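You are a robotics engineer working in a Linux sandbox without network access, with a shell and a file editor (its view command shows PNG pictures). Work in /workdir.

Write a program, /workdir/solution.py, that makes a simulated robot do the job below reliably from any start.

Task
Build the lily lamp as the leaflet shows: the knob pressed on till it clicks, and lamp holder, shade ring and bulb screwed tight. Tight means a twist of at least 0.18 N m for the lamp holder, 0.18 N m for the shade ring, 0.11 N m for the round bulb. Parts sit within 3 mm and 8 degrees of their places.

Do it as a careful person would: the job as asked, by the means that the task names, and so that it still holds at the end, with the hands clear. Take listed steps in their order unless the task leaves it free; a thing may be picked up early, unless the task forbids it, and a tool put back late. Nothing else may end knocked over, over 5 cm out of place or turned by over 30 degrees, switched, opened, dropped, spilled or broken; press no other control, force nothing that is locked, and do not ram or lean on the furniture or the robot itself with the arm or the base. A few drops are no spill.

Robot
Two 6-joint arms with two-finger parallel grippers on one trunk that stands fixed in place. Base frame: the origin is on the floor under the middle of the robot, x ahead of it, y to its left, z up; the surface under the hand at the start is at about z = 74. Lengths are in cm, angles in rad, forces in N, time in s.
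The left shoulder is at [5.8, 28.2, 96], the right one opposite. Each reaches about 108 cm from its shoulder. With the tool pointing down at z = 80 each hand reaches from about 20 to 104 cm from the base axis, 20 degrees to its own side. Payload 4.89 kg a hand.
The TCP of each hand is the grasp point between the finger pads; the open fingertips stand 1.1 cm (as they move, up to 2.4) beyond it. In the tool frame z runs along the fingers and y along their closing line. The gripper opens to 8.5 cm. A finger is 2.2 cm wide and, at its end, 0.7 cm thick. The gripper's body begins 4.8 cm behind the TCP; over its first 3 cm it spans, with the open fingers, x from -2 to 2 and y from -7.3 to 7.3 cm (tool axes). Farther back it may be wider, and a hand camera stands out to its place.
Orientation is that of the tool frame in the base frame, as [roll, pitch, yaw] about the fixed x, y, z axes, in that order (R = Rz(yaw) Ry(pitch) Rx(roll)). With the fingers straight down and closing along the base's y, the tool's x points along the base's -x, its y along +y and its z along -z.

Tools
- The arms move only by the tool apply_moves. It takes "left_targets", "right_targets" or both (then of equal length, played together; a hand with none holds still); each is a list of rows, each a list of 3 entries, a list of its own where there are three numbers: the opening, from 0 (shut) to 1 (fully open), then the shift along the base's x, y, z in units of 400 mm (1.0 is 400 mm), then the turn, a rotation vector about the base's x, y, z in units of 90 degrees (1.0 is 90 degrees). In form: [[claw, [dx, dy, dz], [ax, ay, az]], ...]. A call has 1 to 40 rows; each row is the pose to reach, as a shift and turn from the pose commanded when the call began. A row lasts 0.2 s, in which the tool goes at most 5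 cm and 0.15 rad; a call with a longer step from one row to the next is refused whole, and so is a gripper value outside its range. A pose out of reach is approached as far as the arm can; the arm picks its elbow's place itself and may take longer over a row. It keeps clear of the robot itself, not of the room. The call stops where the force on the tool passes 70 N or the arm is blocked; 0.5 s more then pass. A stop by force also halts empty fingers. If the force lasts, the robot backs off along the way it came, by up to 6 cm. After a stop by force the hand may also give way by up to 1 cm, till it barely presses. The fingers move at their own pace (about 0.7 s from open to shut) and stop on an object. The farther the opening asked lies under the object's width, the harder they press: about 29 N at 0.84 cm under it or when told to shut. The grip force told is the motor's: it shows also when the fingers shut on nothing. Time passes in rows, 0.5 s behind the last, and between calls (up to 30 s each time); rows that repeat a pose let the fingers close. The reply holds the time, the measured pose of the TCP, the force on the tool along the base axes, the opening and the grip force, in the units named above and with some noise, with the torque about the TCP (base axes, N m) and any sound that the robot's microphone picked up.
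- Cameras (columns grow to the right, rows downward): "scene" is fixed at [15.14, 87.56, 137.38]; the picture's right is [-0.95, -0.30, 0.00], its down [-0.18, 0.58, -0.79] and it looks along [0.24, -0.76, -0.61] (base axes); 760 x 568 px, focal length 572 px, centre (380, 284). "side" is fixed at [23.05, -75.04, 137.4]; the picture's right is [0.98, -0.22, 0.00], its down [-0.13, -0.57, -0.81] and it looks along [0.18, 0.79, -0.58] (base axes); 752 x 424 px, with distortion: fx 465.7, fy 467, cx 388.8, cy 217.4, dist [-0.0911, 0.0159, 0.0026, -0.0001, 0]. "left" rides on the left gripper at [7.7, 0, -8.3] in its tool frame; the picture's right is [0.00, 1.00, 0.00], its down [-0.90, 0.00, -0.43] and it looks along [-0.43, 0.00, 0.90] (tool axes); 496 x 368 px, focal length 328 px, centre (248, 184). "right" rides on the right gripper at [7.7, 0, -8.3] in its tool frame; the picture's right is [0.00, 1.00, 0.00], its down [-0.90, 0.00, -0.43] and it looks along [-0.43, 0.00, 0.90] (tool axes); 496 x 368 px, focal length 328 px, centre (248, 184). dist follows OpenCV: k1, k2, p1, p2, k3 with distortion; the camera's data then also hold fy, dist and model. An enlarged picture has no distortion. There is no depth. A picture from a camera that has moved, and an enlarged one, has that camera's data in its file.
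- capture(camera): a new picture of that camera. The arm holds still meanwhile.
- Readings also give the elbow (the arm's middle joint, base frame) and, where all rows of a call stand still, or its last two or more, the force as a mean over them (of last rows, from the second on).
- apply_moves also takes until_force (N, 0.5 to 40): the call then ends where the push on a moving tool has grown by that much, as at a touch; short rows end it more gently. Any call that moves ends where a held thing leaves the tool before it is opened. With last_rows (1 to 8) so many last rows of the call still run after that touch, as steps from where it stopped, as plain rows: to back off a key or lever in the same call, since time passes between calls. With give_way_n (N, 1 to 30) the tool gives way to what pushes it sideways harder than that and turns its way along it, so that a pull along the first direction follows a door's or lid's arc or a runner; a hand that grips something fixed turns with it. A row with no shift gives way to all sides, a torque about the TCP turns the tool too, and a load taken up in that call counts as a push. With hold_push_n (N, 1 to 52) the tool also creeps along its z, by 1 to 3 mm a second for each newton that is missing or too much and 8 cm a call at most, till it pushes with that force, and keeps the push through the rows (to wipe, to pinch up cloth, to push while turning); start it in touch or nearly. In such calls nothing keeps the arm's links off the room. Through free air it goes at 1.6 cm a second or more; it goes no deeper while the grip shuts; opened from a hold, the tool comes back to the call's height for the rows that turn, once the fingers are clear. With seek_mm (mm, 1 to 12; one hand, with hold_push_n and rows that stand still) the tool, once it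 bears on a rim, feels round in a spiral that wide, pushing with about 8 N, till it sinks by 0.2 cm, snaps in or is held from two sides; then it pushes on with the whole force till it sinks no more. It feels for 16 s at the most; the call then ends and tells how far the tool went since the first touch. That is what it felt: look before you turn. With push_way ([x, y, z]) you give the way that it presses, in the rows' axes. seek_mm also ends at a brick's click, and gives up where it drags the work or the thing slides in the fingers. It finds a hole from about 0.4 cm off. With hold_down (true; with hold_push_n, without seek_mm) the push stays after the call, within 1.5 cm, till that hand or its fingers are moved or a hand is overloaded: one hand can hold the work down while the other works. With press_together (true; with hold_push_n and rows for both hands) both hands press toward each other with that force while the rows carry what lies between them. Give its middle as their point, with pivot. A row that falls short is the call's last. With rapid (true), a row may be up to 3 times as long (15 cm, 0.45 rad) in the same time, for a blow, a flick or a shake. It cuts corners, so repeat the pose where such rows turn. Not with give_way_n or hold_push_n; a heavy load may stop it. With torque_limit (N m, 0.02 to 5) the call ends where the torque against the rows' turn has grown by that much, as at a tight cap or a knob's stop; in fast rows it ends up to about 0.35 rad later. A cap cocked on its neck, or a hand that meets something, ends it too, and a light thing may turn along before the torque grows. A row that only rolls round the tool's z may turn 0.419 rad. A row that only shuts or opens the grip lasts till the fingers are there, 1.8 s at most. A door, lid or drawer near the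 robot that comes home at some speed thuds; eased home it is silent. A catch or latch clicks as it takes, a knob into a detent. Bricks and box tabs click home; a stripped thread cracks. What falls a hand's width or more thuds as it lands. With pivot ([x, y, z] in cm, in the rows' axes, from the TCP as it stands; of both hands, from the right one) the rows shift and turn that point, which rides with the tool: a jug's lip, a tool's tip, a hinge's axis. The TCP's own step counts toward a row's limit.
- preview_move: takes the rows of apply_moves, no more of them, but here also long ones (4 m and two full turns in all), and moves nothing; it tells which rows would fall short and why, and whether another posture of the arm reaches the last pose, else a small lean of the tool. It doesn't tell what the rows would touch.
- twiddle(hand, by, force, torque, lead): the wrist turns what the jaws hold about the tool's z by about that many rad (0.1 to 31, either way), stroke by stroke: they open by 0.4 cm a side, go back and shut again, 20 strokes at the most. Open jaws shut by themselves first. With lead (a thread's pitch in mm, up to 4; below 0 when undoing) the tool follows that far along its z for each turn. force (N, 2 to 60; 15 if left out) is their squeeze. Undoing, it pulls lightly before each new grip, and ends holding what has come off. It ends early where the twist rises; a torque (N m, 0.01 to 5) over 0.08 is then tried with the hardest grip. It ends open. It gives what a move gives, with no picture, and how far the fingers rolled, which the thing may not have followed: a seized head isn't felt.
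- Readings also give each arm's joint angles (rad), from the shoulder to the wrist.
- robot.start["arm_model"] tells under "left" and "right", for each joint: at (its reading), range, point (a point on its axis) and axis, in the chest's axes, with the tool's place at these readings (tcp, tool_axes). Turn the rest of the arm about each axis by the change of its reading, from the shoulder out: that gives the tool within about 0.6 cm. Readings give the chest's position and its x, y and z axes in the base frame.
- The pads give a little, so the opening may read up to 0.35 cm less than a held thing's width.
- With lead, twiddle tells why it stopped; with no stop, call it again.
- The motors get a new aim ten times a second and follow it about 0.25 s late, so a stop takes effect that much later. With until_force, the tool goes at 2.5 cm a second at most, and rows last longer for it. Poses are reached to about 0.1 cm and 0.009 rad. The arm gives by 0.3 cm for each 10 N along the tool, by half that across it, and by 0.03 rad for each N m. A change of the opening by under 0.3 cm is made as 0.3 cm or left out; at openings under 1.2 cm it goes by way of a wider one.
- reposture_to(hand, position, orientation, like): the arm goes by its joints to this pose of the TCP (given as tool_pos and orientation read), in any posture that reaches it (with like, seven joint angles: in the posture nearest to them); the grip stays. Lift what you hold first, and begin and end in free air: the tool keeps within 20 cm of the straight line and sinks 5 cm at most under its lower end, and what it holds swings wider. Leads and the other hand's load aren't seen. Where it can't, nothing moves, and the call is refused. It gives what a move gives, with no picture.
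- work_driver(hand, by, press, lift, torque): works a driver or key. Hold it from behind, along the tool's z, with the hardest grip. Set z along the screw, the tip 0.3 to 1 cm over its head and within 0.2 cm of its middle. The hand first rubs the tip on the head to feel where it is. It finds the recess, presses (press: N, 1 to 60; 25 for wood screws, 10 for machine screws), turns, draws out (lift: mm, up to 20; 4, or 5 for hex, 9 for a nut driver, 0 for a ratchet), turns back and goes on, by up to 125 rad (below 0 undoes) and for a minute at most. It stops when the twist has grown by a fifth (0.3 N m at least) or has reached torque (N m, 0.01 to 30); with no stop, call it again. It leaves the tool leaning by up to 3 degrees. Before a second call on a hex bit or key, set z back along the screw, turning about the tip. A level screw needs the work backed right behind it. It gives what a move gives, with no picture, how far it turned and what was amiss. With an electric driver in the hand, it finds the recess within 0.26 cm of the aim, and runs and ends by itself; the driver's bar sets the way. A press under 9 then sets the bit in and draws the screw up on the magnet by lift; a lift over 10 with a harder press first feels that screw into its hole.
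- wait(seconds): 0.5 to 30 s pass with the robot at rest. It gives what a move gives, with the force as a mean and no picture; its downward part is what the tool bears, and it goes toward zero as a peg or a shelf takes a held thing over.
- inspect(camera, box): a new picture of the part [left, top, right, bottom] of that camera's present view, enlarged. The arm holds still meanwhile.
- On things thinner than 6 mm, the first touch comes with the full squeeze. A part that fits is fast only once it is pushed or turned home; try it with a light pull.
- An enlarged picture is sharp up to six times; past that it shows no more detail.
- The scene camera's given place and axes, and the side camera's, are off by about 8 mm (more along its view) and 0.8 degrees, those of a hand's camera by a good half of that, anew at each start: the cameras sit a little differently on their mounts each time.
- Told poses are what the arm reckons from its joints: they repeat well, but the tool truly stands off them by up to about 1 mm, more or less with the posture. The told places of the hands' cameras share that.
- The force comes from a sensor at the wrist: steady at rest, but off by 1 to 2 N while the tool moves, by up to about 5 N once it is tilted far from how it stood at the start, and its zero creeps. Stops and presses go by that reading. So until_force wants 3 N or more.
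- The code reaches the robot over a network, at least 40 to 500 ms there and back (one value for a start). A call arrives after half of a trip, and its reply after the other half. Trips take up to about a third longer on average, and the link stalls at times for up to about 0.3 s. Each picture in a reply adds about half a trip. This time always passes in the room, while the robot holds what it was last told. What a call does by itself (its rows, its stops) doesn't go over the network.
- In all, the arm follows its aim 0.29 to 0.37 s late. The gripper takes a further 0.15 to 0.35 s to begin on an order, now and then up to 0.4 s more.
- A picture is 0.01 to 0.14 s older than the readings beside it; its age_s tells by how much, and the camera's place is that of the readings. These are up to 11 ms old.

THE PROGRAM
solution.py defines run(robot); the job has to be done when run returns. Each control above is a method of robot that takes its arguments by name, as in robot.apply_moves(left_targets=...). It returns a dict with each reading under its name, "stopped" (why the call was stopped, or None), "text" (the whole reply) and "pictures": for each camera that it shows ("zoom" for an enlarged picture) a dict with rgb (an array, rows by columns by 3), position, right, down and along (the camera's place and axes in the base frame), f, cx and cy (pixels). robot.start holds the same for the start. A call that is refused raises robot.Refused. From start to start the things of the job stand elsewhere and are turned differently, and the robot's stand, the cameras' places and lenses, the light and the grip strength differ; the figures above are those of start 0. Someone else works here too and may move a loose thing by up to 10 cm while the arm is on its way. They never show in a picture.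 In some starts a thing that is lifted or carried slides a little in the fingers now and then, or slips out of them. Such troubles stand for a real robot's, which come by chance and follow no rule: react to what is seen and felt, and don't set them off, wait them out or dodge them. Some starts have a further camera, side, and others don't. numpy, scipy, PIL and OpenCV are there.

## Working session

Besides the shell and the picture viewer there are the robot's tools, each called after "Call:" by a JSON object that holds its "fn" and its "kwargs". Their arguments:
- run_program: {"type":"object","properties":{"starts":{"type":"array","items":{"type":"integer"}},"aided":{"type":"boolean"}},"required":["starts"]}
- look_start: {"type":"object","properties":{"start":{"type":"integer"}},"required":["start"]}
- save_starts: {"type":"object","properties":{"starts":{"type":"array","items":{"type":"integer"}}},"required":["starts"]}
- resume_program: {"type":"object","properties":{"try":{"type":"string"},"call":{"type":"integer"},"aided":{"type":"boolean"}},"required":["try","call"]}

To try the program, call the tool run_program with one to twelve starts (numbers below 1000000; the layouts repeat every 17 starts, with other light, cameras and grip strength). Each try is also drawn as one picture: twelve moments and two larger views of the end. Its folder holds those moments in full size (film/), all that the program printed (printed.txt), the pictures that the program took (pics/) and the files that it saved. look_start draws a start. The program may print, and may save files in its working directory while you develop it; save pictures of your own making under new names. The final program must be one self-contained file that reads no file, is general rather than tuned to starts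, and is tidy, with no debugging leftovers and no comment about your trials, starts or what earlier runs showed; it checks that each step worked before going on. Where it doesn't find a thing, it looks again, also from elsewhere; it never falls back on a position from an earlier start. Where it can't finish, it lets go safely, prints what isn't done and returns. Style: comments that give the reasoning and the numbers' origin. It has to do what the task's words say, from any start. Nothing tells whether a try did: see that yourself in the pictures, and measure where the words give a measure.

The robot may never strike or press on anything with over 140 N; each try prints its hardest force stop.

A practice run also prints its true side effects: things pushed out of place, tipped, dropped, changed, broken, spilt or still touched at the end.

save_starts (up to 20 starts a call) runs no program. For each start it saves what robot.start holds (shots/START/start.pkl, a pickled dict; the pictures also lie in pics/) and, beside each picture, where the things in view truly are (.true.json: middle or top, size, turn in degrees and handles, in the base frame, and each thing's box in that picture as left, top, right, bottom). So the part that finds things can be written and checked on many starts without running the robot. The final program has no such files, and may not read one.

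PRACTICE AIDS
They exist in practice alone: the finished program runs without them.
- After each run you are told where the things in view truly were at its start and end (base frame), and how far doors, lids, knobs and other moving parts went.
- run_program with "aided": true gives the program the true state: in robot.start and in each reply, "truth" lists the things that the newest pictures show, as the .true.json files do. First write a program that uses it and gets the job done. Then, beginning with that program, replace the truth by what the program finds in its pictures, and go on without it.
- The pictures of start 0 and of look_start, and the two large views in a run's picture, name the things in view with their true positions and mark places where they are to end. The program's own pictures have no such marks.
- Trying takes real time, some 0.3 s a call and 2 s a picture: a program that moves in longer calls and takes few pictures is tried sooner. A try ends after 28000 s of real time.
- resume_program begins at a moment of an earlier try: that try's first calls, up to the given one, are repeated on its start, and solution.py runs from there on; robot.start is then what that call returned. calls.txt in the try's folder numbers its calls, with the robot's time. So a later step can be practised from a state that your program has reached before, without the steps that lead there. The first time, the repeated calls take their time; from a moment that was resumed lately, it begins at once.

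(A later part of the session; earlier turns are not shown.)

```bash
cd /workdir; cat dev/src/00_head.py dev/src/10_shapes.py dev/src/12_parts.py dev/src/15_hand.py
```

```text
"""Builds the lily lamp of the leaflet with two arms and their hand cameras.

Every part has a measured shape model. The hand cameras find the parts by fitting
these models to the edges in their pictures; a planner then picks a hand and a grip
that can both take a part and bring it home without touching anything else. What the
hand holds is measured again before it goes onto the lamp, and each step is checked
by feel and in a picture before the next begins.

Lengths are in cm, angles in rad, forces in N. A pose is a 4 x 4 matrix.
"""
import contextlib
import functools
import itertools

import cv2
import numpy as np
from scipy.spatial import cKDTree
from scipy.spatial.transform import Rotation

UP = np.array([0.0, 0.0, 1.0])
DEG = np.pi / 180
TURN = 2 * np.pi


class Setback(Exception):
    """A step went wrong in a way that a new look and a new try may mend."""


class OutOfReach(Setback):
    """An arm can't get to a pose; it has touched nothing."""


# --------------------------------------------------------------------------- poses

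def rot(vector):
    """Rotation matrix of a rotation vector."""
    return cv2.Rodrigues(np.asarray(vector, float))[0]


def rotvec(matrix):
    return Rotation.from_matrix(matrix[:3, :3]).as_rotvec()


def pose(place=(0, 0, 0), axes=None):
    T = np.eye(4)
    T[:3, 3] = place
    if axes is not None:
        T[:3, :3] = axes
    return T


def shift(x=0.0, y=0.0, z=0.0):
    return pose((x, y, z))


def spin(x=0.0, y=0.0, z=0.0):
    return pose(axes=rot((x, y, z)))


def inverse(T):
    return pose(-T[:3, :3].T @ T[:3, 3], T[:3, :3].T)


def carry(T, points):
    """Points given in the frame T, told in the frame that T itself is given in."""
    return np.asarray(points, float) @ T[:3, :3].T + T[:3, 3]


def norm(v):
    return np.linalg.norm(v, axis=-1)


def unit(v):
    return v / np.maximum(norm(v), 1e-9)[..., None]


def wrap(angle, period=TURN):
    return (angle + period / 2) % period - period / 2


def between(a, b):
    """The shortest rotation vector that takes direction a to direction b."""
    axis = np.cross(a, b)
    return unit(axis) * np.arctan2(norm(axis), a @ b)


def tilt_of(T):
    return np.arccos(np.clip(T[2, 2], -1, 1))


def yaw_of(T):
    """The turn about the upright that is left when the tilt is taken out."""
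    return np.arctan2(T[1, 0] - T[0, 1], T[0, 0] + T[1, 1])


def upright(place, yaw=0.0):
    return pose(place, rot((0, 0, yaw)))


def raised(T, height):
    return shift(z=max(0.0, height - T[2, 3])) @ T


# The tool with its fingers straight down and closing along y; its camera is towards -x.
FINGERS_DOWN = spin(y=np.pi)


# -------------------------------------------------------------------------- shapes

class Shape:
    """A mesh of four-cornered faces, made of grids of points (rows x columns x 3)."""

    def __init__(self, grids):
        points, faces = [], []
        for grid in grids:
            index = sum(map(len, points)) + np.arange(grid.shape[0] * grid.shape[1]).reshape(grid.shape[:2])
            faces.append(np.stack([index[:-1, :-1], index[:-1, 1:], index[1:, 1:], index[1:, :-1]], -1).reshape(-1, 4))
            points.append(grid.reshape(-1, 3))
        self.points, merged = np.unique(np.round(np.vstack(points), 5) + 0.0, axis=0, return_inverse=True)
        self.faces = merged.ravel()[np.vstack(faces)]
        self.corners = self.points[self.faces]
        self.normals = unit(np.cross(self.corners[:, 2] - self.corners[:, 0], self.corners[:, 3] - self.corners[:, 1]))
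        self.triangles = np.vstack([self.corners[:, :3], self.corners[:, [0, 2, 3]]])
        self.middle = (self.points.min(0) + self.points.max(0)) / 2
        self.radius = norm(self.points - self.middle).max()
        sides = {}
        for number, face in enumerate(self.faces):
            for a, b in zip(face, np.roll(face, 1)):
                if a != b:
                    sides.setdefault((min(a, b), max(a, b)), []).append(number)
        self.edges = np.array(list(sides))
        self.beside = np.array([(faces[0], faces[-1]) for faces in sides.values()])
        bend = (self.normals[self.beside[:, 0]] * self.normals[self.beside[:, 1]]).sum(1)
        # Free rims and creases of over 35 degrees show from any side; other edges only as outline.
        self.sharp = (self.beside[:, 0] == self.beside[:, 1]) | (bend < np.cos(35 * DEG))
        self.clouds = {}

    def cloud(self, spacing):
        """Points all over the surface, about so far apart."""
        if spacing not in self.clouds:
            patches = []
            for a, b, c, d in self.corners:
                u, v = (np.linspace(0, 1, int(length / spacing * 1.4) + 2)
                        for length in (max(norm(b - a), norm(c - d)), max(norm(d - a), norm(c - b))))
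                near, far = a + u[:, None] * (b - a), d + u[:, None] * (c - d)
                patches.append((near + v[:, None, None] * (far - near)).reshape(-1, 3))
            points = np.vstack(patches)
            self.clouds[spacing] = points[np.unique(np.round(points / spacing), axis=0, return_index=True)[1]]
        return self.clouds[spacing]

    def lines(self, eye, spacing):
        """Points, with their directions, on the edges that an eye at this place may see."""
        facing = ((self.corners[:, 0] - eye) * self.normals).sum(1) > 0
        edges = self.edges[self.sharp | (facing[self.beside[:, 0]] != facing[self.beside[:, 1]])]
        start, way = self.points[edges[:, 0]], self.points[edges[:, 1]] - self.points[edges[:, 0]]
        ends = np.cumsum(norm(way))
        at = np.arange(spacing / 2, ends[-1], spacing)
        which = np.searchsorted(ends, at)
        share = 1 - (ends[which] - at) / norm(way)[which]
        return start[which] + share[:, None] * way[which], unit(way[which])


def turned(profile, place=(0, 0, 0), sides=32):
    """The grid of a body of revolution with this profile of (radius, height)."""
    radius, height = np.array(profile, float).T[:, :, None]
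    angle = np.linspace(0, TURN, sides + 1)
    return np.stack([radius * np.cos(angle), radius * np.sin(angle), height + 0 * angle], -1) + place


def tube(radius, height, bore, mouth):
    """The grid of a hub or sleeve, whose bore is chamfered out to mouth at both ends."""
    cut = mouth - bore
    return turned([(mouth, 0), (radius, 0), (radius, height), (mouth, height),
                   (bore, height - cut), (bore, cut), (mouth, 0)])


def petals(count, rows):
    """Grids of petals; a row is the distance from the axis, the half width there, and
    the heights of the rim and of the midrib."""
    reach, width, rim, rib = np.array(rows, float).T[:, :, None]
    across = np.linspace(-1, 1, 5)
    grid = np.stack([reach + 0 * across, width * across, rib + (rim - rib) * across ** 2], -1)
    return [carry(spin(z=TURN * i / count), grid) for i in range(count)]


def block(low, high):
    """The grids of a box."""
    (x0, y0, z0), (x1, y1, z1) = low, high
    ring = [(x0, y0), (x1, y0), (x1, y1), (x0, y1), (x0, y0)]
    return [np.array([[(x, y, z) for x, y in ring] for z in (z0, z1)], float)] + [
        np.array([[(x, y, z) for x in (x0, x1)] for y in (y0, y1)], float) for z in (z0, z1)]


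# --------------------------------------------------------------------------- parts

class Kind:
    """What is known of a kind of part. Its frame has the origin in the middle of its
    underside, z along its axis and x along a petal."""

    def __init__(self, name, grids, paints, period=0.0, reversible=False, painted=(0, np.inf),
                 tilts=(0, 18, 36, 144, 162, 180), lying=0):
        self.name, self.shape = name, Shape(grids)
        self.paints, self.painted = paints, painted     # its materials, and between which heights
        self.tilts = np.array(tilts) * DEG              # how it can rest, the usual way first
        self.lying = lying * DEG        # its tilt when it lies on flat ground, if it can
        self.period = period            # the turn after which it looks the same; 0 if it is round
        self.reversible = reversible    # the same either way up
        self.height = grids[0][..., 2].max()            # of its body or hub


class Thing:
    """A part and where it is. A threaded part is on the lamp, but not yet as it should be."""

    def __init__(self, kind, T, threaded=False):
        self.kind, self.pose, self.threaded = kind, T, threaded

    @property
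    def middle(self):
        return carry(self.pose, self.kind.shape.middle)

    @property
    def model(self):
        return self.kind.shape, self.pose

    def cloud(self, spacing=0.3):
        return carry(self.pose, self.kind.shape.cloud(spacing))


# All sizes were fitted to close pictures of the parts, to about 0.2 mm for the round bodies.
FOOT_RADIUS, FOOT_TOP, ROD_RADIUS, ROD_TOP = 6.38, 2.2, 0.485, 14.97
SHAFT, SHAFT_LENGTH = np.array([3.4, -2.6, FOOT_TOP]), 1.0
GLOBE_HEIGHT, GLOBE_RADIUS = 4.61, 2.055
WHORL_HUB = tube(2.05, 1.17, 1.40, 1.50)

FOOT = Kind("lamp foot", [
    turned([(0, 0), (6.28, 0), (FOOT_RADIUS, 0.1)] + [(6.03 + 0.35 * np.cos(a), FOOT_TOP - 0.35 + 0.35 * np.sin(a))
                                               for a in np.linspace(0, np.pi / 2, 5)] + [(0, FOOT_TOP)], sides=64),
    turned([(ROD_RADIUS, FOOT_TOP), (ROD_RADIUS, ROD_TOP - 0.1), (0.41, ROD_TOP), (0, ROD_TOP)], sides=16),
    turned([(0.265, 0), (0.265, SHAFT_LENGTH - 0.04), (0.25, SHAFT_LENGTH), (0, SHAFT_LENGTH)], SHAFT, 16)],
    ["olive"], TURN, painted=(0, FOOT_TOP), tilts=[0])
KNOB = Kind("knob", [turned([(0, 1), (0.28, 1), (0.28, 0.1), (0.4, 0), (1.0, 0), (1.11, 0.1), (1.11, 1.02),
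                             (1.055, 1.04), (1.045, 1.495), (1.005, 1.59), (0, 1.59)])],
            ["brass"], tilts=(0, 18, 36, 90, 162, 180), lying=90)
SLEEVE = Kind("sleeve", [tube(1.09, 2.78, 0.533, 0.634)], ["dark green"], reversible=True, tilts=(0, 25, 65, 90), lying=90)
LEAF = Kind("leaf", [tube(1.185, 1.16, 0.52, 0.633)] + petals(1, [
    (1.08, 0.42, 0.26, 0.54), (1.57, 0.39, 0.47, 0.70), (2.06, 0.57, 0.68, 0.86), (2.71, 1.04, 0.99, 1.06),
    (3.53, 1.61, 1.38, 1.32), (4.51, 2.08, 1.85, 1.62), (5.57, 2.26, 2.26, 1.90), (6.64, 2.06, 2.48, 2.09),
    (7.62, 1.58, 2.50, 2.17), (8.35, 1.03, 2.43, 2.17), (8.92, 0.47, 2.32, 2.15), (9.25, 0.03, 2.23, 2.23)]),
    ["green", "dark green"], TURN)
CALYX = Kind("calyx", [tube(1.29, 1.16, 0.53, 0.635)] + petals(5, [
    (1.19, 0.41, 0.12, 0.32), (1.44, 0.39, 0.15, 0.34), (1.69, 0.48, 0.19, 0.37), (2.03, 0.70, 0.24, 0.39),
    (2.45, 0.96, 0.30, 0.42), (2.95, 1.19, 0.38, 0.45), (3.49, 1.26, 0.44, 0.49), (4.04, 1.15, 0.49, 0.55),
    (4.54, 0.89, 0.52, 0.57), (4.92, 0.59, 0.55, 0.57), (5.21, 0.26, 0.56, 0.57), (5.38, 0.03, 0.57, 0.57)]),
    ["green", "dark green"], TURN / 5)
HOLDER = Kind("lamp holder", [turned([(0, 1), (0.45, 1), (0.45, 0.12), (0.57, 0), (2.09, 0), (2.09, 0.58),
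                                      (1.36, 0.58), (1.36, 4.84), (1.30, 4.92), (0.82, 4.92), (0.72, 4.8),
                                      (0.72, 3.5), (0, 3.5)])], ["black"], tilts=(0, 18, 80, 100, 180), lying=100)
LARGE = Kind("large whorl", [WHORL_HUB] + petals(6, [
    (1.95, 0.56, 0.21, 0.31), (2.44, 0.52, 0.26, 0.31), (2.94, 0.73, 0.34, 0.34), (3.60, 1.35, 0.52, 0.39),
    (4.43, 2.21, 0.84, 0.52), (5.42, 2.93, 1.32, 0.76), (6.49, 3.20, 1.85, 1.16), (7.56, 2.99, 2.33, 1.70),
    (8.55, 2.40, 2.77, 2.25), (9.30, 1.65, 3.11, 2.75), (9.88, 0.78, 3.40, 3.25), (10.21, 0.03, 3.60, 3.60)]),
    ["deep pink"], TURN / 6)
MEDIUM = Kind("medium whorl", [WHORL_HUB] + petals(6, [
    (1.95, 0.59, 0.25, 0.24), (2.35, 0.54, 0.25, 0.25), (2.75, 0.65, 0.29, 0.26), (3.29, 1.08, 0.41, 0.31),
    (3.96, 1.74, 0.68, 0.41), (4.76, 2.39, 1.14, 0.63), (5.63, 2.78, 1.75, 1.02), (6.50, 2.75, 2.39, 1.60),
    (7.30, 2.30, 3.01, 2.36), (7.90, 1.65, 3.53, 3.11), (8.37, 0.83, 3.96, 3.80), (8.64, 0.03, 4.25, 4.25)]),
    ["pale pink"], TURN / 6)
SMALL = Kind("small whorl", [WHORL_HUB] + petals(6, [
    (1.95, 0.59, 0.30, 0.23), (2.26, 0.54, 0.28, 0.24), (2.57, 0.59, 0.29, 0.25), (2.98, 0.79, 0.35, 0.28),
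    (3.49, 1.24, 0.49, 0.33), (4.11, 1.77, 0.79, 0.45), (4.78, 2.20, 1.33, 0.70), (5.45, 2.43, 2.08, 1.20),
    (6.06, 2.23, 2.89, 1.99), (6.52, 1.70, 3.58, 2.87), (6.88, 0.94, 4.17, 3.72), (7.09, 0.03, 4.55, 4.55)]),
    ["white"], TURN / 6)
RING = Kind("shade ring", [tube(2.08, 1.185, 1.417, 1.52)], ["black"], reversible=True, tilts=(0, 18, 36, 90))
BULB = Kind("bulb", [turned([(0, 0), (0.39, 0), (0.67, 0.32), (0.67, 1.59), (0.91, 1.6), (0.965, 2.39), (1.353, 2.96)]
                            + [(GLOBE_RADIUS * np.cos(a), GLOBE_HEIGHT + GLOBE_RADIUS * np.sin(a))
                               for a in np.linspace(-0.5, np.pi / 2, 10)])],
            ["cream"], painted=(1.6, np.inf), tilts=(71, 0, 57, 85), lying=71)

# The wooden board under the parts, with two pegs and a stand for the bulb. Its frame has
# the origin in the middle of its top. The heights were found by touch.
TABLE_LEVEL, BOARD_LEVEL = 74.0, 74.9
BOARD_HALF = np.array([17.5, 43.0])
BOARD = Shape(block((*-BOARD_HALF, TABLE_LEVEL - BOARD_LEVEL), (*BOARD_HALF, 0)))
STAND = Kind("bulb stand", [tube(1.6, 1.5, 0.75, 0.76)], ["wood"])
PEG = Kind("peg", [turned([(0.45, 0), (0.45, 1.5), (0, 1.5)], sides=12)], ["wood"])
STAND_PLACE = shift(-12.5, -25)
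FIXTURES = [(STAND, STAND_PLACE), (PEG, shift(-13.5, 28.5)), (PEG, shift(-13.5, 40.5))]

# --------------------------------------------------------------------- the gripper

def tip_reach(gap):
    """How far the fingertips stand beyond the TCP; found by touching the board at these gaps."""
    return float(np.interp(gap, [0, 2.2, 3.2, 4.2, 5.5, 8.5], [2.40, 2.42, 2.33, 2.21, 2.0, 1.1]))


def finger_boxes(gap):
    """Boxes (low corner, high corner) round the fingers in the tool's frame, measured in
    pictures of one hand taken by the other: pad, its backing, the joint and the links."""
    y, tip = gap / 2, tip_reach(gap)
    one = [((-1.1, y, tip - 3.75), (1.1, y + 0.66, tip)),
           ((-0.75, y + 0.6, tip - 3.8), (0.75, y + 1.32, tip - 0.65)),
           ((-1.4, y, tip - 5.5), (1.4, y + 2.9, tip - 3.75)),
           ((-1.9, 0.4 * y + 0.6, -5.5), (1.9, 0.7 * y + 4.2, tip - 5.4))]
    return one + [((x0, -y1, z0), (x1, -y0, z1)) for (x0, y0, z0), (x1, y1, z1) in one]


def body_boxes(gap):
    wide = 5.9 + 0.165 * gap
    return [((-2, -wide, -10.1), (2, wide, -4.8)),          # body
            ((-3.75, -3.75, -17), (3.75, 3.75, -10.1)),     # its round end
            ((-4.5, -4.5, -29), (4.5, 4.5, -17)),           # wrist
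            ((-5.7, -1.5, -12), (-3.5, 1.5, -8.3)),         # connector
            ((3.5, -1.3, -12.5), (7, 1.3, -9)),             # camera's stalk
            ((6.6, -1.3, -11.3), (10, 1.3, -7.9))]          # camera


@functools.lru_cache(maxsize=64)
def hand_shape(gap, whole=False):
    """The fingers, or the whole hand, as a screen for a camera; a millimetre too large,
    so that their own edges aren't taken for those of a part."""
    return Shape([grid for low, high in finger_boxes(gap) + body_boxes(gap) * whole
                  for grid in block(np.subtract(low, 0.1), np.add(high, 0.1))])


@functools.lru_cache(maxsize=64)
def hand_boxes(gap):
    """The middles and half sizes of boxes round the whole hand; the first four are the fingertips."""
    fingers = finger_boxes(gap)
    boxes = np.array(fingers[:2] + fingers[4:6] + fingers[2:4] + fingers[6:] + body_boxes(gap), np.float32)
    return boxes.mean(1), (boxes[:, 1] - boxes[:, 0]) / 2
```

```bash
cd /workdir; cat dev/src/20_arm.py
```

```text
# ---------------------------------------------------------------------------- arms

# Link lengths and joint ranges, as robot.start["arm_model"] gives them for the right arm;
# the left arm is its mirror image. The ranges are cut short by a margin, and to where
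# preview_move finds the elbow clear of the trunk and the hand clear of the forearm.
ARM_BASE = np.array([6.0, -42.0, 96.0])
UPPER_ARM, FOREARM, SIDE_STEP, WRIST_STEP, HAND_LENGTH = 42.5, 39.2, 13.4, 10.0, 24.2
JOINT_LOW = np.array([-2.8, -0.72, 0.3, -1.05, 0.55, -2.97])
JOINT_HIGH = np.array([2.8, 1.85, 2.70, 4.65, 2.5, 2.97])
# Where the tool waits while the other arm works, and the first two joints there.
PARKING, PARKED_JOINTS = np.array([42.0, -58.0, 112.0]), (-0.765, -0.29)
# Balls round these points of the tool and round the wrist's joints keep the hand as far
# from the axis of an upper arm as preview_move wants it.
HAND_POINTS, HAND_BALL = np.array([(0, 0, 0), (0, 0, -12), (6, 0, -9.5)]), 15.0
FARTHEST_ACROSS = 33.0      # farther to the other side, such a ball meets the other hand

FULL_GAP = 8.5
ROW_STEP, ROW_TURN, ROW_ROLL = 4.5, 0.14, 0.40   # a tenth under what a row may do
MAX_ROWS = 40


def upper_arm(q1, q2):
    """The two ends of the right upper arm's axis."""
    out, across = np.array([np.cos(q1), np.sin(q1), 0]), np.array([-np.sin(q1), np.cos(q1), 0])
    return ARM_BASE + SIDE_STEP * across + np.outer((0, UPPER_ARM), np.sin(q2) * out + np.cos(q2) * UP)


def distance_to_line(points, a, b):
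    share = np.clip((points - a) @ (b - a) / norm(b - a) ** 2, 0, 1)
    return norm(points - a - share[:, None] * (b - a)).min()


class Arm:
    """One arm: its readings, its inverse kinematics and its moves."""

    def __init__(self, link, side):
        self.link, self.side = link, side
        self.sign = 1.0 if side == "right" else -1.0
        self.mirror = np.array([1.0, self.sign, 1.0])
        self.base = ARM_BASE * self.mirror
        self.opening = 0.0 if self.read("grasp_force") > 5 else min(self.gap, FULL_GAP)

    def read(self, name):
        return np.array(self.link.readings[f"{self.side}_{name}"])

    @property
    def pose(self):
        return pose(self.read("tool_pos"), Rotation.from_euler("xyz", self.read("orientation")).as_matrix())

    @property
    def gap(self):
        return float(self.read("finger_gap"))

    @property
    def roll(self):
        """The last joint, counted positive about the tool's z."""
        return self.sign * self.read("joint angles")[6]

    def solve(self, T):
        """Joint angles (elbow up) for a tool pose, and the places of the wrist's middle,
        of the joint before it and of the forearm's end; None where the arm is too short."""
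        x, y, z = T[:3, :3].T * self.mirror
        wrist = T[:3, 3] * self.mirror - HAND_LENGTH * z - ARM_BASE
        radius = np.hypot(wrist[0], wrist[1])
        if radius <= SIDE_STEP:
            return None
        q1 = np.arctan2(wrist[1], wrist[0]) - np.arcsin(SIDE_STEP / radius)
        out, across = np.array([np.cos(q1), np.sin(q1), 0]), np.array([-np.sin(q1), np.cos(q1), 0])
        q5 = np.arccos(np.clip(z @ across, -1, 1))
        step = unit((z @ out) * UP - z[2] * out)
        knuckle = wrist - WRIST_STEP * step
        a, b = knuckle @ out, knuckle[2]
        bend = (a * a + b * b - UPPER_ARM ** 2 - FOREARM ** 2) / (2 * UPPER_ARM * FOREARM)
        if abs(bend) >= 1:
            return None
        q3 = np.arccos(bend)
        q2 = np.arctan2(a, b) - np.arctan2(FOREARM * np.sin(q3), UPPER_ARM + FOREARM * bend)
        q4 = (q2 + q3 + np.pi / 2 - np.arctan2(step @ out, step[2]) + 1.3) % TURN - 1.3
        q6 = np.arctan2(step @ y, -step @ x)
        places = (np.array([wrist, knuckle, knuckle - SIDE_STEP * across]) + ARM_BASE) * self.mirror
        return np.array([q1, q2, q3, q4, q5, q6]), places

    def reaches(self, T):
        """Whether the joints allow T, with the hand clear of its own upper arm and of the waiting arm."""
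        found = self.solve(T)
        if found is None or np.any((found[0] < JOINT_LOW) | (found[0] > JOINT_HIGH)):
            return False
        hand = np.vstack([carry(T, HAND_POINTS), found[1][:2]]) * self.mirror
        arms = upper_arm(*found[0][:2]), upper_arm(*PARKED_JOINTS) * [1, -1, 1]
        return hand[:, 1].max() < FARTHEST_ACROSS and all(distance_to_line(hand, *ends) > HAND_BALL for ends in arms)

    def roll_at(self, T):
        found = self.solve(T)
        if found is None:
            raise OutOfReach(f"the {self.side} arm is too short")
        return found[0][5]

    def rolled(self, T, roll):
        """The pose T, turned about the tool's z till the last joint stands at roll."""
        return T @ spin(z=roll - self.roll_at(T))

    # ---- paths: lists of poses, a row apart

    @staticmethod
    def eased(rows):
        """Shares of a way that takes so many rows at full pace; half pace at its ends
        keeps the arm from overshooting."""
        pace = np.ones(int(np.ceil(rows + 1 + 1e-6)))
        pace[[0, -1]] = 0.5
        return np.cumsum(pace) / pace.sum()

    def line(self, A, B, step=ROW_STEP, turn=ROW_TURN):
        way, twist = B[:3, 3] - A[:3, 3], rotvec(B @ inverse(A))
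        return [pose(A[:3, 3] + u * way, rot(u * twist) @ A[:3, :3])
                for u in self.eased(max(norm(way) / step, norm(twist) / turn))]

    def arc(self, A, B):
        """A way from A to B that bends round the arm's base, near which the tool can't go,
        and on which the last joint runs evenly, so never into its stop. None if out of reach."""
        ends = [T[:3, 3] - self.base for T in (A, B)]
        a, b = (np.array([np.hypot(p[0], p[1]), np.arctan2(p[1], p[0]), p[2]]) for p in ends)
        lean = between(A[:3, 2], B[:3, 2])
        if self.solve(A) is None or self.solve(B) is None:
            return None
        first, last = self.roll_at(A), self.roll_at(B)

        def at(u):
            radius, bearing, height = a + u * (b - a)
            T = pose(self.base + [radius * np.cos(bearing), radius * np.sin(bearing), height],
                     rot(u * lean) @ A[:3, :3])
            return self.rolled(T, first + u * (last - first)) if self.solve(T) else None

        coarse = [at(u) for u in np.linspace(0, 1, 9)]
        if any(T is None for T in coarse):
            return None
        rows = 8.4 * max(max(norm(Q[:3, 3] - P[:3, 3]) / ROW_STEP, norm(rotvec(Q @ inverse(P))) / ROW_TURN)
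                         for P, Q in zip(coarse, coarse[1:]))
        path = [at(u) for u in self.eased(rows)]
        return None if any(T is None for T in path) else path

    def climbs(self, T, height):
        """Ways from T up to a height. The first is straight. Far out and close in the arm
        can't do that, so the second rises a little and swings upright to where it moves freely."""
        out, low = (T[:3, 3] - self.base) * [1, 1, 0], shift(z=5) @ T
        easy = pose(self.base * [1, 1, 0] + unit(out) * np.clip(norm(out), 45, 66) + height * UP,
                    rot(between(T[:3, 2], -UP)) @ T[:3, :3])
        swing = self.solve(easy) and self.arc(low, self.rolled(easy, self.roll_at(T)))
        return [(self.line(T, raised(T, height)), [])] + ([(self.line(T, low), swing)] if swing else [])

    # ---- moves

    def play(self, path, **options):
        """Runs a path with the present opening. Tells why it stopped early, or None."""
        claw = float(np.clip(self.opening / FULL_GAP, 0, 1))
        for first in range(0, len(path), MAX_ROWS):
            here = self.pose
            rows = [[claw, ((T[:3, 3] - here[:3, 3]) / 40).tolist(),
                     (rotvec(T @ inverse(here)) / (np.pi / 2)).tolist()] for T in path[first:first + MAX_ROWS]]
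            reply = self.link.call("apply_moves", **{f"{self.side}_targets": rows}, **options)
            if reply["stopped"]:
                return reply["stopped"]
        return None

    def follow(self, path):
        """A move through free air, which has to arrive. Rows count from the commanded pose,
        which a push may have left a centimetre or two off the measured one; a second move mends that."""
        stopped = self.play(path)
        if not stopped and 0.25 < norm(self.pose[:3, 3] - path[-1][:3, 3]) < 2.5:
            stopped = self.play(self.line(self.pose, path[-1]))
        if stopped:
            raise Setback(f"the {self.side} arm didn't get through: {stopped}")
        if norm(self.pose[:3, 3] - path[-1][:3, 3]) > 0.5:
            raise OutOfReach(f"the {self.side} arm fell short")

    def go(self, T, step=ROW_STEP):
        self.follow(self.line(self.pose, T, step))

    def swing(self, T):
        path = self.arc(self.pose, T)
        if path is None:
            raise OutOfReach(f"the {self.side} arm is too short")
        self.follow(path)

    def feel(self, rise, force, step):
        """Moves straight up or down till the push has grown by force; tells whether it has."""
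        return self.play(self.line(self.pose, shift(z=rise) @ self.pose, step), until_force=force) is not None

    def seek(self, force):
        """Feels round on a rim till the held part sinks, then pushes it down with force."""
        self.play([self.pose] * 3, hold_push_n=force, seek_mm=4, push_way=[0, 0, -1])

    def set_fingers(self, opening):
        """A row that only works the grip lasts till the fingers are there."""
        self.opening = opening
        claw = float(np.clip(opening / FULL_GAP, 0, 1))
        self.link.call("apply_moves", **{f"{self.side}_targets": [[claw, [0, 0, 0], [0, 0, 0]]] * 2})

    def twist(self, angle, pace=ROW_ROLL, **options):
        """Rolls the tool about its own z."""
        count = int(np.ceil(abs(angle) / pace))
        axis, claw = self.pose[:3, 2], float(np.clip(self.opening / FULL_GAP, 0, 1))
        rows = [[claw, [0, 0, 0], (axis * angle * (i + 1) / count / (np.pi / 2)).tolist()] for i in range(count)]
        return self.link.call("apply_moves", **{f"{self.side}_targets": rows}, **options)["stopped"]


class Link:
    """The line to the robot; it keeps the newest readings, which picture replies lack."""

    def __init__(self, robot):
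        self.robot = robot
        self.readings = robot.start if "left_tool_pos" in robot.start else robot.wait(seconds=0.5)
        self.clicked = False    # whether a snap has been heard since this was last reset

    def call(self, name, **arguments):
        try:
            reply = getattr(self.robot, name)(**arguments)
        except self.robot.Refused as refusal:
            raise Setback(f"{name} was refused: {refusal}") from refusal
        if "left_tool_pos" in reply:
            self.readings = reply
        self.clicked |= "snap" in str(reply.get("heard"))
        return reply
```

```bash
cd /workdir; cat dev/src/30_edges.py dev/src/40_find.py
```

```text
# ------------------------------------------------------------------------ pictures

# The hand camera's place and axes (right, down, along) in the tool's frame, as the task gives them.
NOMINAL_MOUNT = pose((7.69, 0, -8.3), rot((0, -np.arcsin(0.43), 0)) @ rot((0, 0, np.pi / 2)))
PICTURE_SIZE, PICTURE_FOCAL, SHARPEST_ZOOM = np.array([496, 368]), 328.0, 6

# Mean and spread of each material's tones less the board's, from pictures under many lights.
BOARD_RGB = np.array([170.0, 137.0, 96.0])
PAINTS = {"wood": ((-0.03, 0.00, 0.00), (0.20, 0.035, 0.03)),
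          "table": ((0.05, -0.245, -0.35), (0.25, 0.03, 0.025)),
          "white": ((0.15, -0.195, -0.325), (0.25, 0.03, 0.025)),
          "cream": ((0.12, -0.14, -0.08), (0.25, 0.04, 0.045)),
          "black": ((-1.20, -0.20, -0.30), (0.33, 0.09, 0.11)),
          "olive": ((-0.55, -0.38, 0.06), (0.30, 0.07, 0.12)),
          "dark green": ((-1.25, -0.88, 0.19), (0.40, 0.20, 0.12)),
          "green": ((-0.67, -2.30, 0.46), (0.25, 0.60, 0.12)),
          "deep pink": ((-0.12, 0.84, -0.72), (0.25, 0.14, 0.09)),
          "pale pink": ((0.15, 0.17, -0.47), (0.25, 0.09, 0.05)),
          "brass": ((-0.35, 0.14, 0.72), (0.45, 0.16, 0.20))}
UNSEEN = 0.3    # the likeness given to what a picture can't show: a little less than even


def tones_of(rgb):
    """Brightness and two hues in logarithms, where a colour cast is a mere offset; the 16 keeps
    the grain of dark places down. Shadows change only the brightness, so that counts less."""
    r, g, b = np.moveaxis(np.log(rgb + 16), -1, 0)
    return np.stack([0.25 * (r + 2 * g + b), 1.5 * (r - g), 1.2 * (g - b)], -1).astype(np.float32)


class Camera:
    """How a hand camera sits on its tool, and how it renders colours."""

    def __init__(self):
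        self.mount, self.gains, self.paints = NOMINAL_MOUNT, np.ones(3), dict(PAINTS)


class View:
    """A picture of a hand camera, with the tool's pose and the fingers' gap as it was taken."""

    def __init__(self, camera, picture, tool, gap):
        self.camera, self.tool, self.gap = camera, tool, round(gap, 1)
        self.rgb = cv2.GaussianBlur(np.asarray(picture["rgb"], np.float32), (0, 0), 0.7)
        self.tones = tones_of(self.rgb)
        self.focal, self.centre = picture["f"], np.array([picture["cx"], picture["cy"]]) - 0.5
        self.size = np.array(self.rgb.shape[1::-1])

    @property
    def eye(self):
        return self.tool @ self.camera.mount

    def pixels(self, seen):
        """Picture places of points in the camera's frame."""
        return self.centre + self.focal * seen[..., :2] / np.maximum(seen[..., 2:], 0.1)

    def project(self, points):
        return self.pixels(carry(inverse(self.eye), points))

    def rays(self, pixels):
        flat = (np.asarray(pixels, float) - self.centre) / self.focal
        return unit(np.concatenate([flat, np.ones_like(flat[..., :1])], -1)) @ self.eye[:3, :3].T

    def on_level(self, pixels, height):
        rays, eye = self.rays(pixels), self.eye[:3, 3]
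        return eye + rays * (height - eye[2]) / np.minimum(rays[..., 2:], -0.05)

    def inside(self, pixels, border=3):
        return np.all((pixels > border) & (pixels < self.size - 1 - border), axis=-1)

    def shows(self, points, models):
        """Which points are in the picture, and behind neither the fingers nor these (shape, pose) pairs."""
        to_camera = inverse(self.eye)
        seen = carry(to_camera, points)
        shown = self.inside(self.pixels(seen))
        if shown.any():
            screens = [(hand_shape(self.gap), self.tool), *models]
            shown[shown] = ~hidden(seen[shown], triangles_of(screens, to_camera))
        return shown

    @property
    def grid(self):
        return np.dstack(np.meshgrid(np.arange(self.size[0]), np.arange(self.size[1])))

    def covered(self, models):
        """A mask of the pixels that these (shape, pose) pairs fill."""
        mask = np.zeros(self.size[::-1], np.uint8)
        for shape, T in models:
            corners = carry(inverse(self.eye) @ T, shape.corners)
            for face in self.pixels(corners[corners[..., 2].min(1) > 1]):
                cv2.fillConvexPoly(mask, np.round(face * 4).astype(np.int32), 1, shift=2)
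        return cv2.dilate(mask, np.ones((3, 3))) > 0

    def fingers(self):
        return self.covered([(hand_shape(self.gap), self.tool)])

    def over(self, board, level):
        """For each pixel, the place on a level that it looks at, in the board's frame."""
        return carry(inverse(board), self.on_level(self.grid, level))[..., :2]

    def colours(self):
        return tones_of(self.rgb * self.camera.gains) - tones_of(BOARD_RGB)

    def paint_distances(self):
        """How many spreads each pixel lies from each material. Where red or blue is at the
        sensor's limit, the true colour may have any more of it."""
        colours, full, distances = self.colours(), self.rgb > 240, {}
        for name, (mean, spread) in self.camera.paints.items():
            off = (colours - np.float32(mean)) / np.float32(spread)
            off[full[..., 0] & (off[..., 1] < 0), 1] = 0
            off[full[..., 2] & (off[..., 2] > 0), 2] = 0
            distances[name] = norm(off)
        return distances

    def likeness(self, kind, board):
        """For each pixel, from 0 to 1, how much more it is like this kind of part than like any other
        material. A colour over 4.5 spreads from all is none of them; glare has lost its colour."""
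        distances = dict(self.paint_distances)
        on_board = np.all(np.abs(self.over(board, BOARD_LEVEL)) < BOARD_HALF - 0.3, axis=-1)
        distances["table"] = np.where(on_board, np.inf, distances["table"])
        own = np.min([distances.pop(name) for name in kind.paints], axis=0)
        likeness = np.clip(0.5 + 0.4 * (np.min(list(distances.values()), axis=0).clip(max=4.5) - own), 0, 1)
        likeness[self.rgb[..., 1] > 245] = 0.7
        likeness[self.fingers] = UNSEEN
        return likeness.astype(np.float32)


# ------------------------------------------------------------------- fitting edges

def triangles_of(models, to_camera):
    """The triangles of (shape, pose) pairs in a camera's frame."""
    return np.vstack([carry(to_camera @ T, shape.triangles) for shape, T in models])


def hidden(seen, triangles):
    """Which points lie behind one of the triangles; all in a camera's frame."""
    triangles = triangles[triangles[:, :, 2].min(1) > 0.5]
    rays, flat = seen / seen[:, 2:], triangles[..., :2] / triangles[..., 2:]
    near = np.all((flat.max(1) > rays[:, :2].min(0)) & (flat.min(1) < rays[:, :2].max(0)), axis=1)
    a, b, c = np.moveaxis(triangles[near], 1, 0)
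    volume = (a * np.cross(b, c)).sum(1)
    solid = np.abs(volume) > 1e-7
    # A ray is a mix of a triangle's corners; it hits where all three shares are positive.
    shares = [rays.astype(np.float32) @ (np.cross(p, q)[solid] / volume[solid, None]).T.astype(np.float32)
              for p, q in ((b, c), (c, a), (a, b))]
    hit = np.minimum(np.minimum(shares[0], shares[1]), shares[2]) > 0
    return np.any(hit & ((shares[0] + shares[1] + shares[2]) * (seen[:, 2:] - 0.12) > 1), axis=1)


def visible_lines(view, shape, T, others=()):
    """The edge points of a shape at T that the view shows, past itself, the fingers
    and the other (shape, pose) pairs."""
    points, ways = shape.lines(carry(inverse(T), view.eye[:3, 3]), 0.1 + 0.025 * shape.radius)
    shown = view.shows(carry(T, points), [(shape, T), *others])
    return points[shown], ways[shown]


def seek_edges(view, pixels, normals, reach):
    """Looks across each expected edge, about reach pixels far. Gives the offset of the
    likeliest edge, and its worth from 0 to 1, which sinks with weakness and distance."""
    step = max(0.7, reach / 6)
    offsets = step * np.arange(-int(2.5 * reach / step) - 3, int(2.5 * reach / step) + 4)
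    along = normals[:, ::-1] * [1, -1]
    profile = 0
    for aside in (-1.5, 0, 1.5):
        places = ((pixels + aside * along)[:, None] + offsets[:, None] * normals[:, None]).astype(np.float32)
        profile = profile + cv2.remap(view.tones, places, None, cv2.INTER_LINEAR, borderMode=cv2.BORDER_REPLICATE) / 3
    slope = norm(profile[:, 2:] - profile[:, :-2])
    before, here, after = slope[:, :-2], slope[:, 1:-1], slope[:, 2:]
    peak = offsets[2:-2] + step * np.clip(0.5 * (after - before) / np.maximum(2 * here - before - after, 1e-6), -0.5, 0.5)
    # Grain alone makes slopes up to about 0.025; 0.1 more is a plain edge.
    strength = np.maximum(here - 0.025, 0) * ((here >= before) & (here >= after))
    nearness = np.exp(-0.5 * (peak / reach) ** 2)
    best = (np.arange(len(pixels)), (strength / (strength + 0.2) * nearness).argmax(1))
    return peak[best], (strength / (strength + 0.05) * nearness)[best]


def fit_edges(scene, doubt, reaches):
    """Finds the parameters for which the shapes' edges lie on those in the pictures.

    scene(parameters) lists (view, shape, pose, other things in the way); doubt is how far
    each parameter may be expected to lie from zero. The search narrows through reaches (cm).
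    Gives the parameters and the worth of every edge point in the last round."""
    doubt = np.asarray(doubt, float)
    x, worth = np.zeros(len(doubt)), np.zeros(0)

    def frames(parameters):
        return [inverse(view.eye) @ T for view, _, T, _ in scene(parameters)]

    for reach in reaches:
        sights = [(view, *visible_lines(view, shape, T, others)) for view, shape, T, others in scene(x)]
        for _ in range(3):
            nudged = [frames(x + 1e-4 * direction) for direction in np.eye(len(x))]
            slopes, misses, weights, worths = [], [], [], []
            for i, ((view, points, ways), M) in enumerate(zip(sights, frames(x))):
                if len(points) == 0:
                    continue
                seen = carry(M, points)
                pixels = view.pixels(seen)
                normals = unit(view.pixels(carry(M, points + 0.01 * ways)) - pixels)[:, ::-1] * [1, -1]
                wide = max(1.0, reach * view.focal / max(seen[:, 2].mean(), 1))
                miss, good = seek_edges(view, pixels, normals, wide)
                slopes.append(np.stack([((view.pixels(carry(N[i], points)) - pixels) * normals).sum(1) / 1e-4
                                        for N in nudged], 1))
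                misses.append(miss)
                weights.append(good / wide ** 2)
                worths.append(good)
            if not slopes:
                return x, np.zeros(0)
            J, miss, weight, worth = np.vstack(slopes), *map(np.concatenate, (misses, weights, worths))
            x = x + np.linalg.solve(J.T @ (J * weight[:, None]) + np.diag(doubt ** -2),
                                    J.T @ (weight * miss) - x / doubt ** 2)
    return x, worth


# ------------------------------------------------------------------ finding things

def find_board(views):
    """The board's pose from overviews: the rectangle of its size that is yellower within than without."""
    share = np.linspace(-1, 1, 25)[:, None]
    sides = [(np.array(normal), np.array(normal[::-1])) for normal in ((1, 0), (-1, 0), (0, 1), (0, -1))]
    rim = np.vstack([(normal + share * along) * BOARD_HALF for normal, along in sides])
    outward = np.repeat([normal for normal, _ in sides], len(share), axis=0)
    places = np.stack(np.meshgrid(np.arange(30.0, 90), np.arange(-25.0, 30)), -1).reshape(-1, 1, 2)
    best, board = 0.0, None
    for yaw in np.arange(-12, 13, 3) * DEG:
        score = 0
        for view in views:
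            yellow = np.where(view.fingers, np.nan, cv2.blur(view.tones[..., 2], (5, 5)))
            samples = []
            for aside in (-1.5, 1.5):
                flat = places + (rim + aside * outward) @ rot((0, 0, yaw))[:2, :2].T
                pixels = view.project(np.dstack([flat, np.full(flat.shape[:2], BOARD_LEVEL)])).astype(np.float32)
                samples.append(cv2.remap(yellow, pixels, None, cv2.INTER_NEAREST, borderValue=np.nan))
            score = score + np.nan_to_num(np.clip(samples[0] - samples[1], -0.35, 0.35)).mean(1)
        if score.max() > best:
            best, board = score.max(), upright((*places[score.argmax(), 0], BOARD_LEVEL), yaw)
    # The step to the table is 0.35, and two overviews see most of the rim.
    return fit_board(views, board, (1.5, 0.7, 0.4)) if best > 0.15 else None


def fit_board(views, board, reaches):
    def placed(x):
        return shift(x[0], x[1]) @ board @ spin(z=x[2])

    return placed(fit_edges(lambda x: [(view, BOARD, placed(x), ()) for view in views], (2, 2, 0.05), reaches)[0])


def balance(view, board):
    """Learns a camera's colours from the board and from the table at its ends. The white
    whorl differs from the table by so little that it has to be told relative to that."""
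    camera, outside = view.camera, np.abs(view.over(board, BOARD_LEVEL)) - BOARD_HALF
    on_board = (outside.max(-1) < -1.5) & ~view.fingers
    wood = on_board & (norm(view.tones[..., 1:] - np.median(view.tones[on_board], axis=0)[1:]) < 0.06)
    camera.gains = BOARD_RGB / np.median(view.rgb[wood], axis=0)
    table = (np.abs(outside.max(-1) - 3) < 1.5) & (view.paint_distances["table"] < 3) & (view.rgb.max(-1) < 240)
    if table.sum() > 300:
        offset = (np.median(view.colours()[table], axis=0) - PAINTS["table"][0]) * [0, 1, 1]
        camera.paints.update({name: (PAINTS[name][0] + offset, PAINTS[name][1]) for name in ("table", "white")})


def ground_level(board, points):
    """The height of what lies under these points: the board or the table."""
    on_board = np.all(np.abs(carry(inverse(board), points)[..., :2]) < BOARD_HALF, axis=-1)
    return np.where(on_board, BOARD_LEVEL, TABLE_LEVEL)


@functools.lru_cache(maxsize=None)
def attitudes(kind):
    """Rotations about 18 degrees apart that cover all ways for a part to stand, lean or lie."""
    spins = np.arange(0, kind.period - 1e-6, min(kind.period / 6, 15 * DEG)) if kind.period else [0.0]
    return np.array([rot((tilt * np.cos(way), tilt * np.sin(way), 0)) @ rot((0, 0, turn)) for tilt in kind.tilts
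                     for way in np.linspace(0, TURN, max(1, round(20 * np.sin(tilt))), endpoint=False)
                     for turn in spins])


def about_middle(kind, axes, middles):
    """The poses of a part with these axes and middles."""
    poses = np.tile(np.eye(4), (len(axes), 1, 1))
    poses[:, :3, :3], poses[:, :3, 3] = axes, middles - axes @ kind.shape.middle
    return poses


def depth_below_middle(kind, axes):
    return -((kind.shape.points - kind.shape.middle) @ axes[..., 2, :].T).min(0)


def match_outlines(view, likeness, kind, poses, slack):
    """How well a part's outline at each of these poses, which share their middle, matches the likeness,
    at the best shift of up to slack (in part radii). Half of a score is for standing out against a band
    around it, half for leaving nothing nearby unexplained. Gives the scores and the shifts in pixels."""
    shape, size = kind.shape, 14     # the picture is scaled till the part's radius is 14 pixels
    middle = carry(inverse(view.eye) @ poses[0], shape.middle)
    centre, scale = view.pixels(middle), shape.radius * view.focal / middle[2] / size
    half, slack = size + 6, int(slack * size)
    steps = scale * np.arange(-half - slack, half + slack + 1)
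    window = cv2.remap(cv2.GaussianBlur(likeness, (0, 0), 0.4 * scale),
                       (np.dstack(np.meshgrid(steps, steps)) + centre).astype(np.float32), None,
                       cv2.INTER_LINEAR, borderValue=UNSEEN)
    side = 2 * half + 1
    patches = np.lib.stride_tricks.sliding_window_view(window, (side, side)).reshape(-1, side * side)

    M = (inverse(view.eye) @ poses).astype(np.float32)
    cloud = shape.cloud(round(shape.radius / size / 1.5, 2)).astype(np.float32)
    seen = cloud[(cloud[:, 2] >= kind.painted[0]) & (cloud[:, 2] <= kind.painted[1])] @ M[:, :3, :3].transpose(0, 2, 1) + M[:, None, :3, 3]
    column, row = np.moveaxis(np.clip(np.round((view.pixels(seen) - centre) / scale) + half, 2, side - 3).astype(int), -1, 0)
    within = np.zeros((len(poses), side, side), np.uint8)
    within[np.arange(len(poses))[:, None], row, column] = 1
    band = cv2.dilate(within.reshape(-1, side), np.ones((5, 5))).reshape(within.shape) - within
    within, band = (mask.reshape(len(poses), -1).astype(np.float32) for mask in (within, band))
    contrast = (within / within.sum(1, keepdims=True) - band / band.sum(1, keepdims=True)) @ patches.T
    within -= within.mean(1, keepdims=True)
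    spread = norm(within)[:, None]
    scores = (contrast + within @ patches.T / spread / np.maximum(spread, side * patches.std(1))) / 2
    row, column = np.divmod(scores.argmax(1), 2 * slack + 1)
    return scores.max(1), scale * (np.stack([column, row], 1) - slack)


def colour_share(thing, views, board, screens):
    """How much the pictures have a thing's own colour where they should show it, from 0 to 1."""
    kind, values = thing.kind, []
    cloud = kind.shape.cloud(round(kind.shape.radius / 12, 2))
    points = carry(thing.pose, cloud[(cloud[:, 2] >= kind.painted[0]) & (cloud[:, 2] <= kind.painted[1])])
    for view in views:
        column, row = np.round(view.project(points[view.shows(points, [thing.model] + screens)])).astype(int).T
        values.extend(view.likeness(kind, board)[row, column])
    return np.mean(values) if values else 0.0


def guesses(view, likeness, kind, pixel, level):
    """The best (score, thing) near a pixel for each of the ways to rest on a level:
    upright, leaning, lying and upside down."""
    axes = attitudes(kind)
    heights = level + depth_below_middle(kind, axes)
    scores, shifts = match_outlines(view, likeness, kind, about_middle(kind, axes, view.on_level(pixel, heights[0])), 0.6)
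    ways = np.digitize(np.arccos(np.clip(axes[:, 2, 2], -1, 1)), np.array([9, 45, 135]) * DEG)
    found = []
    for way in np.unique(ways):
        i = np.where(ways == way, scores, -1).argmax()
        middle = view.on_level(pixel + shifts[i], heights[i])
        found.append((scores[i], Thing(kind, pose(middle - axes[i] @ kind.shape.middle, axes[i]))))
    return found


def spots(view, likeness, kind, level, count):
    """The pixels that stand out most in the likeness, at the size of this kind of part."""
    radius = kind.shape.radius * view.focal / (view.eye[2, 3] - level)
    shrink = max(1.0, radius / 6)
    small = cv2.resize(likeness, None, fx=1 / shrink, fy=1 / shrink, interpolation=cv2.INTER_AREA)
    near, far = (cv2.GaussianBlur(small, (0, 0), share * radius / shrink) for share in (0.55, 1.5))
    response = near - far
    peaks = np.argwhere((response >= cv2.dilate(response, np.ones((7, 7)))) & (response > 0.06))
    peaks = peaks[np.argsort(-response[tuple(peaks.T)])[:count]]
    return (peaks[:, ::-1] + 0.5) * shrink - 0.5


def fit_thing(thing, views, screens, doubt, reaches, frame=None):
    """Moves a thing till its edges fit, and tells how well they do. The doubts are for shifts along
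    and turns about the axes of the frame, which is upright in the thing's middle if not given."""
    frame = pose(thing.middle) if frame is None else frame
    within = inverse(frame) @ thing.pose

    def placed(x):
        return frame @ pose(x[:3], rot(x[3:])) @ within

    x, worth = fit_edges(lambda x: [(view, thing.kind.shape, placed(x), screens) for view in views], doubt, reaches)
    return Thing(thing.kind, placed(x)), (worth.mean() if len(worth) > 10 else 0.0)


def search(views, kind, count, board, known):
    """Looks through pictures from above for so many parts of a kind, beside the known things."""
    found = []
    for view in views:
        likeness = view.likeness(kind, board)
        likeness[view.covered([thing.model for thing in known])] = 0.1
        # Beyond the table's near edge, 5 cm from the board's, floor and stand mimic dark parts.
        beyond = view.over(board, TABLE_LEVEL)[..., 0] < -BOARD_HALF[0] - 5
        likeness[beyond] = np.minimum(likeness[beyond], UNSEEN)
        for pixel in spots(view, likeness, kind, BOARD_LEVEL, count + 2):
            level = float(ground_level(board, view.on_level(pixel, BOARD_LEVEL)))
            for score, thing in guesses(view, likeness, kind, pixel, level):
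                # Most parts rest the usual way, and the leaflet behind the board has pictures of them all.
                behind = carry(inverse(board), thing.middle)[0] > BOARD_HALF[0]
                found.append((score - 0.06 * (abs(tilt_of(thing.pose) - kind.tilts[0]) > 0.1) - 0.25 * behind, view, thing))
    chosen = []
    for score, view, thing in sorted(found, key=lambda entry: -entry[0]):
        if score > 0.3 and len(chosen) < count and all(
                norm(thing.middle - other.middle) > max(2.1, 0.7 * kind.shape.radius) for other in chosen):
            lean = 1e-3 if tilt_of(thing.pose) < 0.1 else 0.1
            chosen.append(fit_thing(thing, [view], [], (0.5, 0.5, 0.05, lean, lean, 0.1), (0.4, 0.2))[0])
    return chosen


def suggestions(views, maps, kind, middle):
    """A few clearly different poses for a part near a middle that match its outline in all views."""
    axes, total, normal, pull = attitudes(kind), 0, 0, 0
    for view, likeness in zip(views, maps):
        scores, shifts = match_outlines(view, likeness, kind, about_middle(kind, axes, middle), 0.7)
        rays = view.rays(view.project(middle) + shifts)
        across = np.eye(3) - rays[:, :, None] * rays[:, None]
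        total, normal, pull = total + scores / len(views), normal + across, pull + across @ view.eye[:3, 3]
    poses = about_middle(kind, axes, np.linalg.solve(normal, pull[..., None])[..., 0])    # where the rays meet
    telling, chosen = ([0, 2] if kind is LEAF else [2]), []
    for i in np.argsort(-total):
        if len(chosen) < 5 and total[i] > total.max() - 0.2 and all(
                (axes[i] * T[:3, :3]).sum(0)[telling].min() < np.cos(30 * DEG) for T in chosen):
            chosen.append(poses[i])
    return [Thing(kind, T) for T in chosen]


def measure(thing, views, board, others):
    """A part's exact pose from close pictures out of different directions, or None if they
    don't show it. Every way to rest is tried, since from above they look much alike."""
    kind, screens = thing.kind, [other.model for other in others]
    maps = [np.where(v.covered(screens), UNSEEN, v.likeness(kind, board)) for v in views]

    def judged(guess, reaches):
        fitted, worth = fit_thing(guess, views, screens, (0.5, 0.5, 0.5, 0.2, 0.2, 0.2), reaches)
        outline = np.mean([match_outlines(v, m, kind, fitted.pose[None], 0.15)[0][0] for v, m in zip(views, maps)])
        return worth + outline, outline, fitted

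    tries = [judged(guess, (0.6, 0.3, 0.15, 0.08, 0.05)) for guess in suggestions(views, maps, kind, thing.middle)]
    _, outline, best = max(tries, key=lambda entry: entry[0])
    if tilt_of(best.pose) > 4 * DEG:
        # A shadow's edge can hold a tilted part's fit off by some degrees; new starts shake it loose.
        tries += [judged(Thing(kind, pose(best.middle, rot(turn)) @ shift(*-best.middle) @ best.pose), (0.3, 0.15, 0.08, 0.05))
                  for turn in 10 * DEG * np.vstack([np.eye(3), -np.eye(3)])]
        _, outline, best = max(tries, key=lambda entry: entry[0])
    return settle(best, views, board, screens) if outline > 0.25 else None


def resting(kind, axes, place, level):
    """A part with these axes, its middle over a place and its lowest point on a level."""
    middle = np.append(place[:2], level + depth_below_middle(kind, axes))
    return Thing(kind, pose(middle - axes @ kind.shape.middle, axes))


def settle(thing, views, board, screens):
    """Pictures from above tell tilt and height least well. So a part that is close to
    standing or lying flat on the board or the table is taken to do just that."""
    kind = thing.kind
    if kind.reversible and tilt_of(thing.pose) > np.pi / 2:
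        thing = Thing(kind, thing.pose @ turned_over(kind))
    globe = carry(thing.pose, GLOBE_HEIGHT * UP)
    if kind is BULB and norm(globe - carry(board @ STAND_PLACE, GLOBE_HEIGHT * UP)) < 0.7:
        thing = Thing(kind, pose(globe - GLOBE_HEIGHT * UP))    # the stand hides the cap, which would tell the tilt
    tilt, cloud = tilt_of(thing.pose), thing.cloud()
    levels = np.unique(ground_level(board, cloud))
    level = levels[np.abs(levels - cloud[:, 2].min()).argmin()]
    flat = kind.lying if len(levels) == 1 and abs(tilt - kind.lying) < 14 * DEG else 0.0
    axes = rot(unit(between(UP, thing.pose[:3, 2])) * (flat - tilt)) @ thing.pose[:3, :3]
    settled = resting(kind, axes, thing.middle, level)
    if (not flat and tilt > 4 * DEG) or abs(settled.middle[2] - thing.middle[2]) > 0.35:    # it leans on something
        return thing
    return fit_thing(settled, views, screens, (0.2, 0.2, 1e-4, 1e-5, 1e-5, 0.1), (0.15, 0.08, 0.04))[0]


def turned_over(kind):
    return shift(z=kind.height) @ spin(x=np.pi)
```

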